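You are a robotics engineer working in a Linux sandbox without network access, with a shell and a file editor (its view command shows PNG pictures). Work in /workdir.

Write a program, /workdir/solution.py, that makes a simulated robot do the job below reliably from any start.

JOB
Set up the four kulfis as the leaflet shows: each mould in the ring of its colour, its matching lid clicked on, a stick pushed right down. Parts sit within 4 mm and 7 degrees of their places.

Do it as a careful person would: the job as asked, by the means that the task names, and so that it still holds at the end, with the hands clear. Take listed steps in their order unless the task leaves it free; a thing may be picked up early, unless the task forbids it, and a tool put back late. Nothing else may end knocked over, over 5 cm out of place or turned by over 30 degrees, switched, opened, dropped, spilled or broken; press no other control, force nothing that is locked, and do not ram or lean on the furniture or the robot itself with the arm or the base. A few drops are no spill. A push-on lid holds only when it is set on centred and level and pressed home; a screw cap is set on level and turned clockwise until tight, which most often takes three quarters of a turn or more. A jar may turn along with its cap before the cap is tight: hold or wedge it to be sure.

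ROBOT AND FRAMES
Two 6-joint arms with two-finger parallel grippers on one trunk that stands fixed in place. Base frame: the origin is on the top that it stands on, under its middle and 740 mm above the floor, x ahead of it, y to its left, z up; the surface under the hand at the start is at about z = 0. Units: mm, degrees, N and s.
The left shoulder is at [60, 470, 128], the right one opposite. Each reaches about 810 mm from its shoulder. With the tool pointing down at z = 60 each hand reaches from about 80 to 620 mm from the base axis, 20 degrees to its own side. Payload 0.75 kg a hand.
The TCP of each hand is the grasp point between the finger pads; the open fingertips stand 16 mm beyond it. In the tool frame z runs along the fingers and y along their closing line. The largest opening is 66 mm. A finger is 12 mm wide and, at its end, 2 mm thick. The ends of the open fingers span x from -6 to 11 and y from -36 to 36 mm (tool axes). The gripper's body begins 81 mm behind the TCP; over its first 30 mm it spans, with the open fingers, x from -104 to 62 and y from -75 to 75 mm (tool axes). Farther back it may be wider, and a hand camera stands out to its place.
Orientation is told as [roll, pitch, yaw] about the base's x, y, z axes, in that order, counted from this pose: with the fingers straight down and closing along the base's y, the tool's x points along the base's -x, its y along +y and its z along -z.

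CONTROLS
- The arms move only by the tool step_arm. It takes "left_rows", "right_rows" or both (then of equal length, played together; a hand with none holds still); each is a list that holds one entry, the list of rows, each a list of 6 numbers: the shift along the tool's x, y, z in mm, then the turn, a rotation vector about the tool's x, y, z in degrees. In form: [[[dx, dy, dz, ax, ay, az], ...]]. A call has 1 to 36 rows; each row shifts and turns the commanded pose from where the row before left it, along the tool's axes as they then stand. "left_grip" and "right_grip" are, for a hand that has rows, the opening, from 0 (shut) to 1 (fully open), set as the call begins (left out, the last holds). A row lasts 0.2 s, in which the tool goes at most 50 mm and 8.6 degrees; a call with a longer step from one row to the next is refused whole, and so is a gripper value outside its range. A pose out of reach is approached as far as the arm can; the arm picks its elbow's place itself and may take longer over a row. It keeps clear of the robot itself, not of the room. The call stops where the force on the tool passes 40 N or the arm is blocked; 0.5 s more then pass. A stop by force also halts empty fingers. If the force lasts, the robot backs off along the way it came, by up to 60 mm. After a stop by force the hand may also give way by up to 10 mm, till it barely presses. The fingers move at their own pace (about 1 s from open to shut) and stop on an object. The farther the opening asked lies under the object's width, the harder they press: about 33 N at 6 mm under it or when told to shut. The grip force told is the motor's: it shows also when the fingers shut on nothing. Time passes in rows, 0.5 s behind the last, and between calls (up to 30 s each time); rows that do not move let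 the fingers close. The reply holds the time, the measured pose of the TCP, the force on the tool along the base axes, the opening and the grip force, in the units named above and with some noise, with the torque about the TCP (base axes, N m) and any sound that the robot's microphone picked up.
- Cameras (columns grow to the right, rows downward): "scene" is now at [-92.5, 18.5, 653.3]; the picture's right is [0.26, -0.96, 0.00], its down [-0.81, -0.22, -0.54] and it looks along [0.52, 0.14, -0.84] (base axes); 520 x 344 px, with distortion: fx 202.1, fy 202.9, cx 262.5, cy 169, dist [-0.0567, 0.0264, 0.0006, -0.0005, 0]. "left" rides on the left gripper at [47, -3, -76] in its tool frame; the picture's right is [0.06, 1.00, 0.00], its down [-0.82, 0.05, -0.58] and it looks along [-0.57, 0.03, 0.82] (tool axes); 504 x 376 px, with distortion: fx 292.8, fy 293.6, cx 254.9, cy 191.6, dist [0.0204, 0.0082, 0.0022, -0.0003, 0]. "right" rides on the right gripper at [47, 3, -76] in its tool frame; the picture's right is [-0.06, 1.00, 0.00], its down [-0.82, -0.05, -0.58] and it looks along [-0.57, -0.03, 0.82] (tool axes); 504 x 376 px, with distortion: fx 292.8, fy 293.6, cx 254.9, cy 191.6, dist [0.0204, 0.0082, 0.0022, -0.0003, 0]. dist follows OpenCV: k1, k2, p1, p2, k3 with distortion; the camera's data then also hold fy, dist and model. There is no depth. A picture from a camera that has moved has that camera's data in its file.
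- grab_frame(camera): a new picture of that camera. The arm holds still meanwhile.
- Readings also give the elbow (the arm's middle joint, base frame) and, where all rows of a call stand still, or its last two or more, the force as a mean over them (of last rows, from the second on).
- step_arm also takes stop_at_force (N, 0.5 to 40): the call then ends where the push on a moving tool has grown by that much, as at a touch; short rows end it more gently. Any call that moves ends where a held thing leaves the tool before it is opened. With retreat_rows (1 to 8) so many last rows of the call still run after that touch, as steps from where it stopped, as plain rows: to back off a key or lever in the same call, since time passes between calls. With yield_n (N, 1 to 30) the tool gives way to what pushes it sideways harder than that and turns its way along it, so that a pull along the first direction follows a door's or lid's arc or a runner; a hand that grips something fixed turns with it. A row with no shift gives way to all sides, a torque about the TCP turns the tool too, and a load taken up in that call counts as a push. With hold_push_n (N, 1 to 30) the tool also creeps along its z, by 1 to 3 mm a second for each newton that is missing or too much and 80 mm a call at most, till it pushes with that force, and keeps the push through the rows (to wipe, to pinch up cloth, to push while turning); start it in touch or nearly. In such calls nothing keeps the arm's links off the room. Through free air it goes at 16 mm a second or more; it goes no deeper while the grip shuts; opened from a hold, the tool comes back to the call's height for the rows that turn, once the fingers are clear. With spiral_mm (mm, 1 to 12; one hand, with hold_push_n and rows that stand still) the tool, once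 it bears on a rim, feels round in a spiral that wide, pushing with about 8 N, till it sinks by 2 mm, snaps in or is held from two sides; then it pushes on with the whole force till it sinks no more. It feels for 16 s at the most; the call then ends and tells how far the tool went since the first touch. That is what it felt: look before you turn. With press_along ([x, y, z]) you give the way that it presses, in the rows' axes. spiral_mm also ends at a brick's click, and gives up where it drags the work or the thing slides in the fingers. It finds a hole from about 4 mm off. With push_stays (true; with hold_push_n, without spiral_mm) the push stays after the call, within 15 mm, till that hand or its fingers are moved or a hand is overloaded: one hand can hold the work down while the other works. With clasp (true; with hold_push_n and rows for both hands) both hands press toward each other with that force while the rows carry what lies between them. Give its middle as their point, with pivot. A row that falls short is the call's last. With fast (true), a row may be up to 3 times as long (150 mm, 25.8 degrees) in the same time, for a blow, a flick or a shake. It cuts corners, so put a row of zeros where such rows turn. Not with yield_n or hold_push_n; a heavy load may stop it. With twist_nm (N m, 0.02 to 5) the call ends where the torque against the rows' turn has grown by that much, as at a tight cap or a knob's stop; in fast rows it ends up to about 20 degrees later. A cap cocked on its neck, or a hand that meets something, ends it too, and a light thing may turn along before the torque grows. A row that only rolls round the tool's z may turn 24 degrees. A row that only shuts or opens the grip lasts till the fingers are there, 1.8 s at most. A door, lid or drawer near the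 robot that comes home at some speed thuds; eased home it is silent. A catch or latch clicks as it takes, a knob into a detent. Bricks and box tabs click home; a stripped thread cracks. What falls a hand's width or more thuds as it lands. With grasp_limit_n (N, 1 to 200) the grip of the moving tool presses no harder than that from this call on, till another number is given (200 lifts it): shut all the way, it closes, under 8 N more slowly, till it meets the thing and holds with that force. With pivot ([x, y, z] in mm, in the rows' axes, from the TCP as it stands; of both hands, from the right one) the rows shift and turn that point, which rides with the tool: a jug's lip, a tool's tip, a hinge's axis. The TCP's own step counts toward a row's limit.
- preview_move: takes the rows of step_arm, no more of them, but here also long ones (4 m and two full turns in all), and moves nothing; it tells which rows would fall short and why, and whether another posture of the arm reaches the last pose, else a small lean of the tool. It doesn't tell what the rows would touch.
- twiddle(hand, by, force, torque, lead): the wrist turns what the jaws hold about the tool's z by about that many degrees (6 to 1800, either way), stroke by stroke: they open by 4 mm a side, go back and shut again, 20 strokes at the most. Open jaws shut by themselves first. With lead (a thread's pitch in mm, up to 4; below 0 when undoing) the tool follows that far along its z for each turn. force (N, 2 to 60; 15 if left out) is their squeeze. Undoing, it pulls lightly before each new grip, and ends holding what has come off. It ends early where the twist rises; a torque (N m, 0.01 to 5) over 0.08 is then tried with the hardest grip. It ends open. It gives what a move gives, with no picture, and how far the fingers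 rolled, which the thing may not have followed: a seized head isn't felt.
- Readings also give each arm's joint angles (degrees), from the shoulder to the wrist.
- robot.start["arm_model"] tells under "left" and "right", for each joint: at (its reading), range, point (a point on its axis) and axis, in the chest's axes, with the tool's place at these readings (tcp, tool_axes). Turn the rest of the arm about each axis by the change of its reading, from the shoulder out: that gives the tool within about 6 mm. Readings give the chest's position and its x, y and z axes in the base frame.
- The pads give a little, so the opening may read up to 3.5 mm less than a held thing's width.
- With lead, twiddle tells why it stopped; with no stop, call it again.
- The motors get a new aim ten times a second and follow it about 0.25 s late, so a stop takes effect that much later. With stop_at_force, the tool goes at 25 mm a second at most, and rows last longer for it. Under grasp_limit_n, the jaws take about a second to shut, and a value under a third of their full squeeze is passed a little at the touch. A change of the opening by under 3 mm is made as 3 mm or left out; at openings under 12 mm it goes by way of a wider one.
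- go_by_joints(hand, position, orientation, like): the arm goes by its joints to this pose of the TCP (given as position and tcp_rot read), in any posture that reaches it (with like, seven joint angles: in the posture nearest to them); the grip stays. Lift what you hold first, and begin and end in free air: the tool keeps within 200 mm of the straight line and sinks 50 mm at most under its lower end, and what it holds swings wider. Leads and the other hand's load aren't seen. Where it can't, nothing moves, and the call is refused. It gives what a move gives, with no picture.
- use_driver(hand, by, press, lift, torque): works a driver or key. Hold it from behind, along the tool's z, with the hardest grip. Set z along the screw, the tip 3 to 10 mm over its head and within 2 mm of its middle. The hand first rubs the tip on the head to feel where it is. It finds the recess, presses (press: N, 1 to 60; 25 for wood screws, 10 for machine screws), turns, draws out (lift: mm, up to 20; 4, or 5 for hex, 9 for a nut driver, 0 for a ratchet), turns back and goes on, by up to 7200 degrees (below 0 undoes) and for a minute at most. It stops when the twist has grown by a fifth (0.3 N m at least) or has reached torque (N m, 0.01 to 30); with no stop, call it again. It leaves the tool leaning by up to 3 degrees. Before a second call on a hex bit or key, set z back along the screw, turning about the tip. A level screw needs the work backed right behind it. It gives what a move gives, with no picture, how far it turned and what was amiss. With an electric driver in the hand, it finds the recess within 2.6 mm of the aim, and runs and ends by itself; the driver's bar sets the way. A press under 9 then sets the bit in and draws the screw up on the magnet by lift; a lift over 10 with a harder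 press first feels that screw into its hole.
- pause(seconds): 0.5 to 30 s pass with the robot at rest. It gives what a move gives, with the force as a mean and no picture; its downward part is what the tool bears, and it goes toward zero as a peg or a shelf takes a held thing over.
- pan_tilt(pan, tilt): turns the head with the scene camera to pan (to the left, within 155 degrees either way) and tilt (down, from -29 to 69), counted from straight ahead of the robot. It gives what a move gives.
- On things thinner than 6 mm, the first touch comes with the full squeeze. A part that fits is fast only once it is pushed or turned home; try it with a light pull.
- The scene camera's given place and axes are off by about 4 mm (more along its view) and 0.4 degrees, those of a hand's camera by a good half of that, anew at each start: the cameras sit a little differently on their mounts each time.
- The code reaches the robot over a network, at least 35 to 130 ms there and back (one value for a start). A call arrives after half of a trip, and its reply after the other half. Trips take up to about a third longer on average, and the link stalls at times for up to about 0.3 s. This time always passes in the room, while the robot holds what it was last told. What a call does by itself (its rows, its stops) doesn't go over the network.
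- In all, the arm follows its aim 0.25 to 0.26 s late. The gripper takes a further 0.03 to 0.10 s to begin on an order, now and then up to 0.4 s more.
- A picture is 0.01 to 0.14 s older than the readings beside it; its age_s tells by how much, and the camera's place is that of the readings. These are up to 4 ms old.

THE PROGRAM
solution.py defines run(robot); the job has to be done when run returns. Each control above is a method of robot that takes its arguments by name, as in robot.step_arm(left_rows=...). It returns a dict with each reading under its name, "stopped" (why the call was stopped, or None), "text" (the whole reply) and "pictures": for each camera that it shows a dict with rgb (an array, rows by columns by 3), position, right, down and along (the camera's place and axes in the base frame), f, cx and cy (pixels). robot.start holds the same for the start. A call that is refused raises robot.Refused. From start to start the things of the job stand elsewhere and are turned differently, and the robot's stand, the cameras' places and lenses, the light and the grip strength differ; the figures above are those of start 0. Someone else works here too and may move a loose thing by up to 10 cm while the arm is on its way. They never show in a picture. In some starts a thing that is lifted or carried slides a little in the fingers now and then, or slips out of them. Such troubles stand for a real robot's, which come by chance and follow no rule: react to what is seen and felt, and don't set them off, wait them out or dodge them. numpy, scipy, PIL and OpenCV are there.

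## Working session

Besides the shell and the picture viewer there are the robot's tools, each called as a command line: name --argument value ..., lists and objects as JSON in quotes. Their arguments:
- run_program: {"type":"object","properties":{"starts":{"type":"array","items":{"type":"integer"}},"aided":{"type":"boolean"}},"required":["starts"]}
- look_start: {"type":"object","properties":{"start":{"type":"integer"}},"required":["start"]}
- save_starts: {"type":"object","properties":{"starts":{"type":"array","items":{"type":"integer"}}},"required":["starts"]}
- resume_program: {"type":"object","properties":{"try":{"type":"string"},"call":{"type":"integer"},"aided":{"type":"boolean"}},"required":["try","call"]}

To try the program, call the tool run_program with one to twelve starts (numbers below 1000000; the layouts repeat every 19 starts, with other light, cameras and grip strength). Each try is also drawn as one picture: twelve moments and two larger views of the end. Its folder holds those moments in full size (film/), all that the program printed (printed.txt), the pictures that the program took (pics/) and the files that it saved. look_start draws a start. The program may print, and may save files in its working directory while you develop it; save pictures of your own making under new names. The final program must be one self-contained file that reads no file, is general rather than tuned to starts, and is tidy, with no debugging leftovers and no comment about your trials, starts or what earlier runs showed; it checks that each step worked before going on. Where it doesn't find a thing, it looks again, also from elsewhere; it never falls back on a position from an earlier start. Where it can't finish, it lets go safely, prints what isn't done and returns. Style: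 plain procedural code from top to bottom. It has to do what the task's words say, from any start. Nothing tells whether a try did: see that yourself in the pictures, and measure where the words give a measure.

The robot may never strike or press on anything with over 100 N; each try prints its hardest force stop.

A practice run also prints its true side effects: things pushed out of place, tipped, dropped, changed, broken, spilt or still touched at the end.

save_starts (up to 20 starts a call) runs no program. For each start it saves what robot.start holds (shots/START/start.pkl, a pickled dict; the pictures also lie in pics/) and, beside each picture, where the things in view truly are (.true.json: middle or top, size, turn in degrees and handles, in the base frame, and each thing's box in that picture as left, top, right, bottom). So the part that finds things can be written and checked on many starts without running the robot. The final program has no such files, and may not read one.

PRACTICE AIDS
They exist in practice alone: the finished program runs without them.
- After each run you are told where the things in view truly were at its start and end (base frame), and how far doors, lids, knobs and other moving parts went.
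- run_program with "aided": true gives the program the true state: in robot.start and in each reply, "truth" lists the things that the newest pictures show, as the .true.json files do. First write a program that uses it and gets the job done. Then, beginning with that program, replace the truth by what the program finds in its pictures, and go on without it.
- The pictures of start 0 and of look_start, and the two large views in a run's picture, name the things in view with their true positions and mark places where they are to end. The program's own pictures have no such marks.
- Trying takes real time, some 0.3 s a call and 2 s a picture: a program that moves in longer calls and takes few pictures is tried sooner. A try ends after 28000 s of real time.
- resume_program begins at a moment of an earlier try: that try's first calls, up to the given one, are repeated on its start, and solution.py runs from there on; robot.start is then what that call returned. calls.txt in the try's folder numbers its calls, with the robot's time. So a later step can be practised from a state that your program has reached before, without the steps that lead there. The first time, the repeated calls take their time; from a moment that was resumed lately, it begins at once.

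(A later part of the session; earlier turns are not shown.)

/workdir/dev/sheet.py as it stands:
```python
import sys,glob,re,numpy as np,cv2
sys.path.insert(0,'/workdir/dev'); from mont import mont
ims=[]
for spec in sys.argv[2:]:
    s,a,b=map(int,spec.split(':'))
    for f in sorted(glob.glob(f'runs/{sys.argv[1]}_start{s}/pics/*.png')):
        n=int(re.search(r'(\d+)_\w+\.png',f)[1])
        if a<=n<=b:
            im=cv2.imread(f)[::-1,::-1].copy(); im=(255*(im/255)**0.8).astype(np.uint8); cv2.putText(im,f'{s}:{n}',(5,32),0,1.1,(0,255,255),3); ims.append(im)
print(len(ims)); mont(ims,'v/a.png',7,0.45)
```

View /workdir/v/a.png

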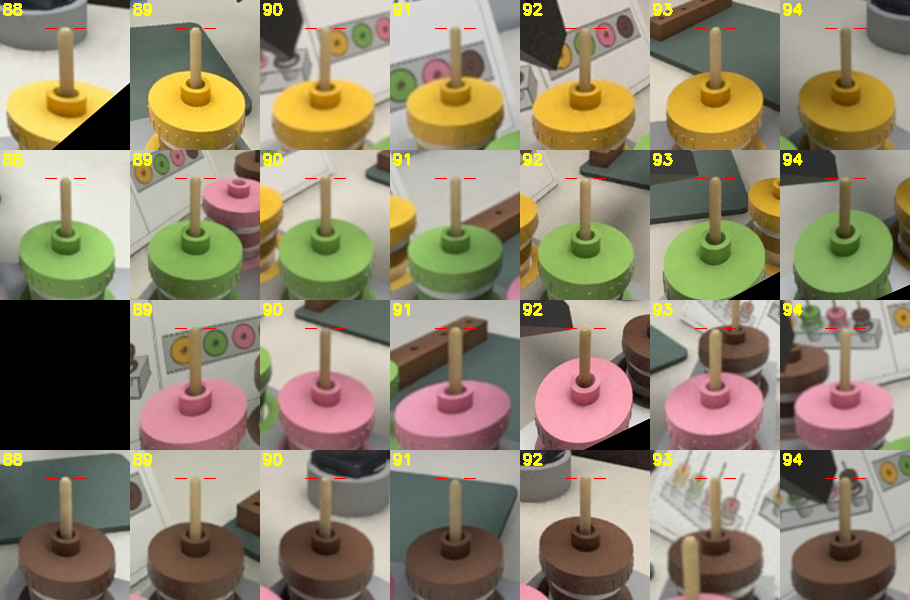

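```bash
cd /workdir && ./py dev/sheet.py 034 89:353:378 91:190:219 92:192:218 88:255:271; cp v/a.png v/b.png; ./py dev/sheet.py 033 79:117:150 87:72:107; ./py - <<'E'
import cv2,numpy as np
a,b=cv2.imread('v/a.png'),cv2.imread('v/b.png'); cv2.imwrite('v/a.png',np.vstack([b,a]))
E
```

```text
18
10
```

View /workdir/v/a.png

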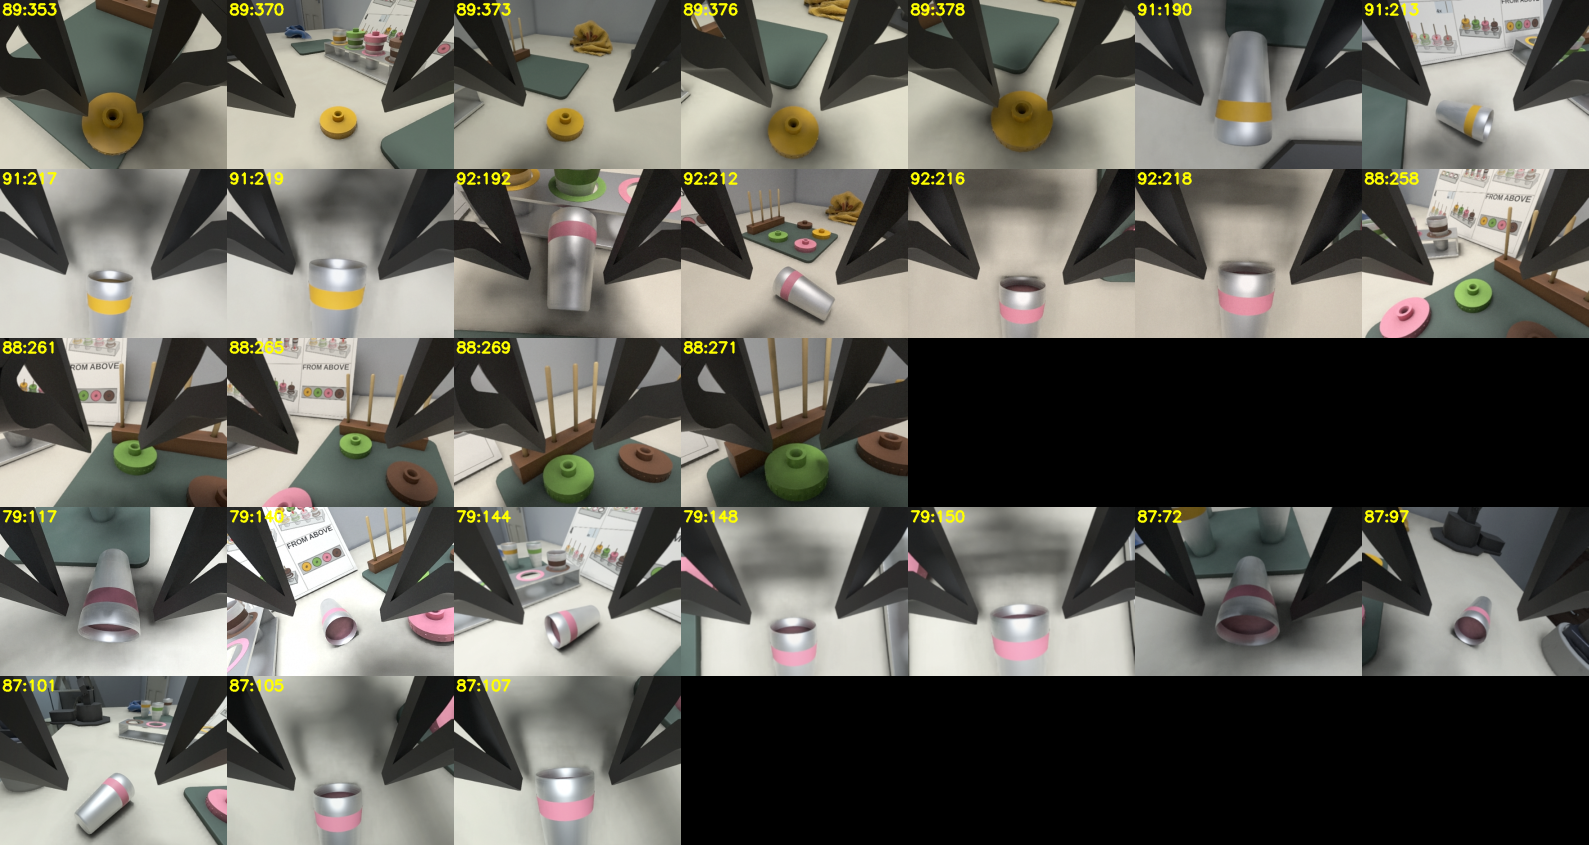

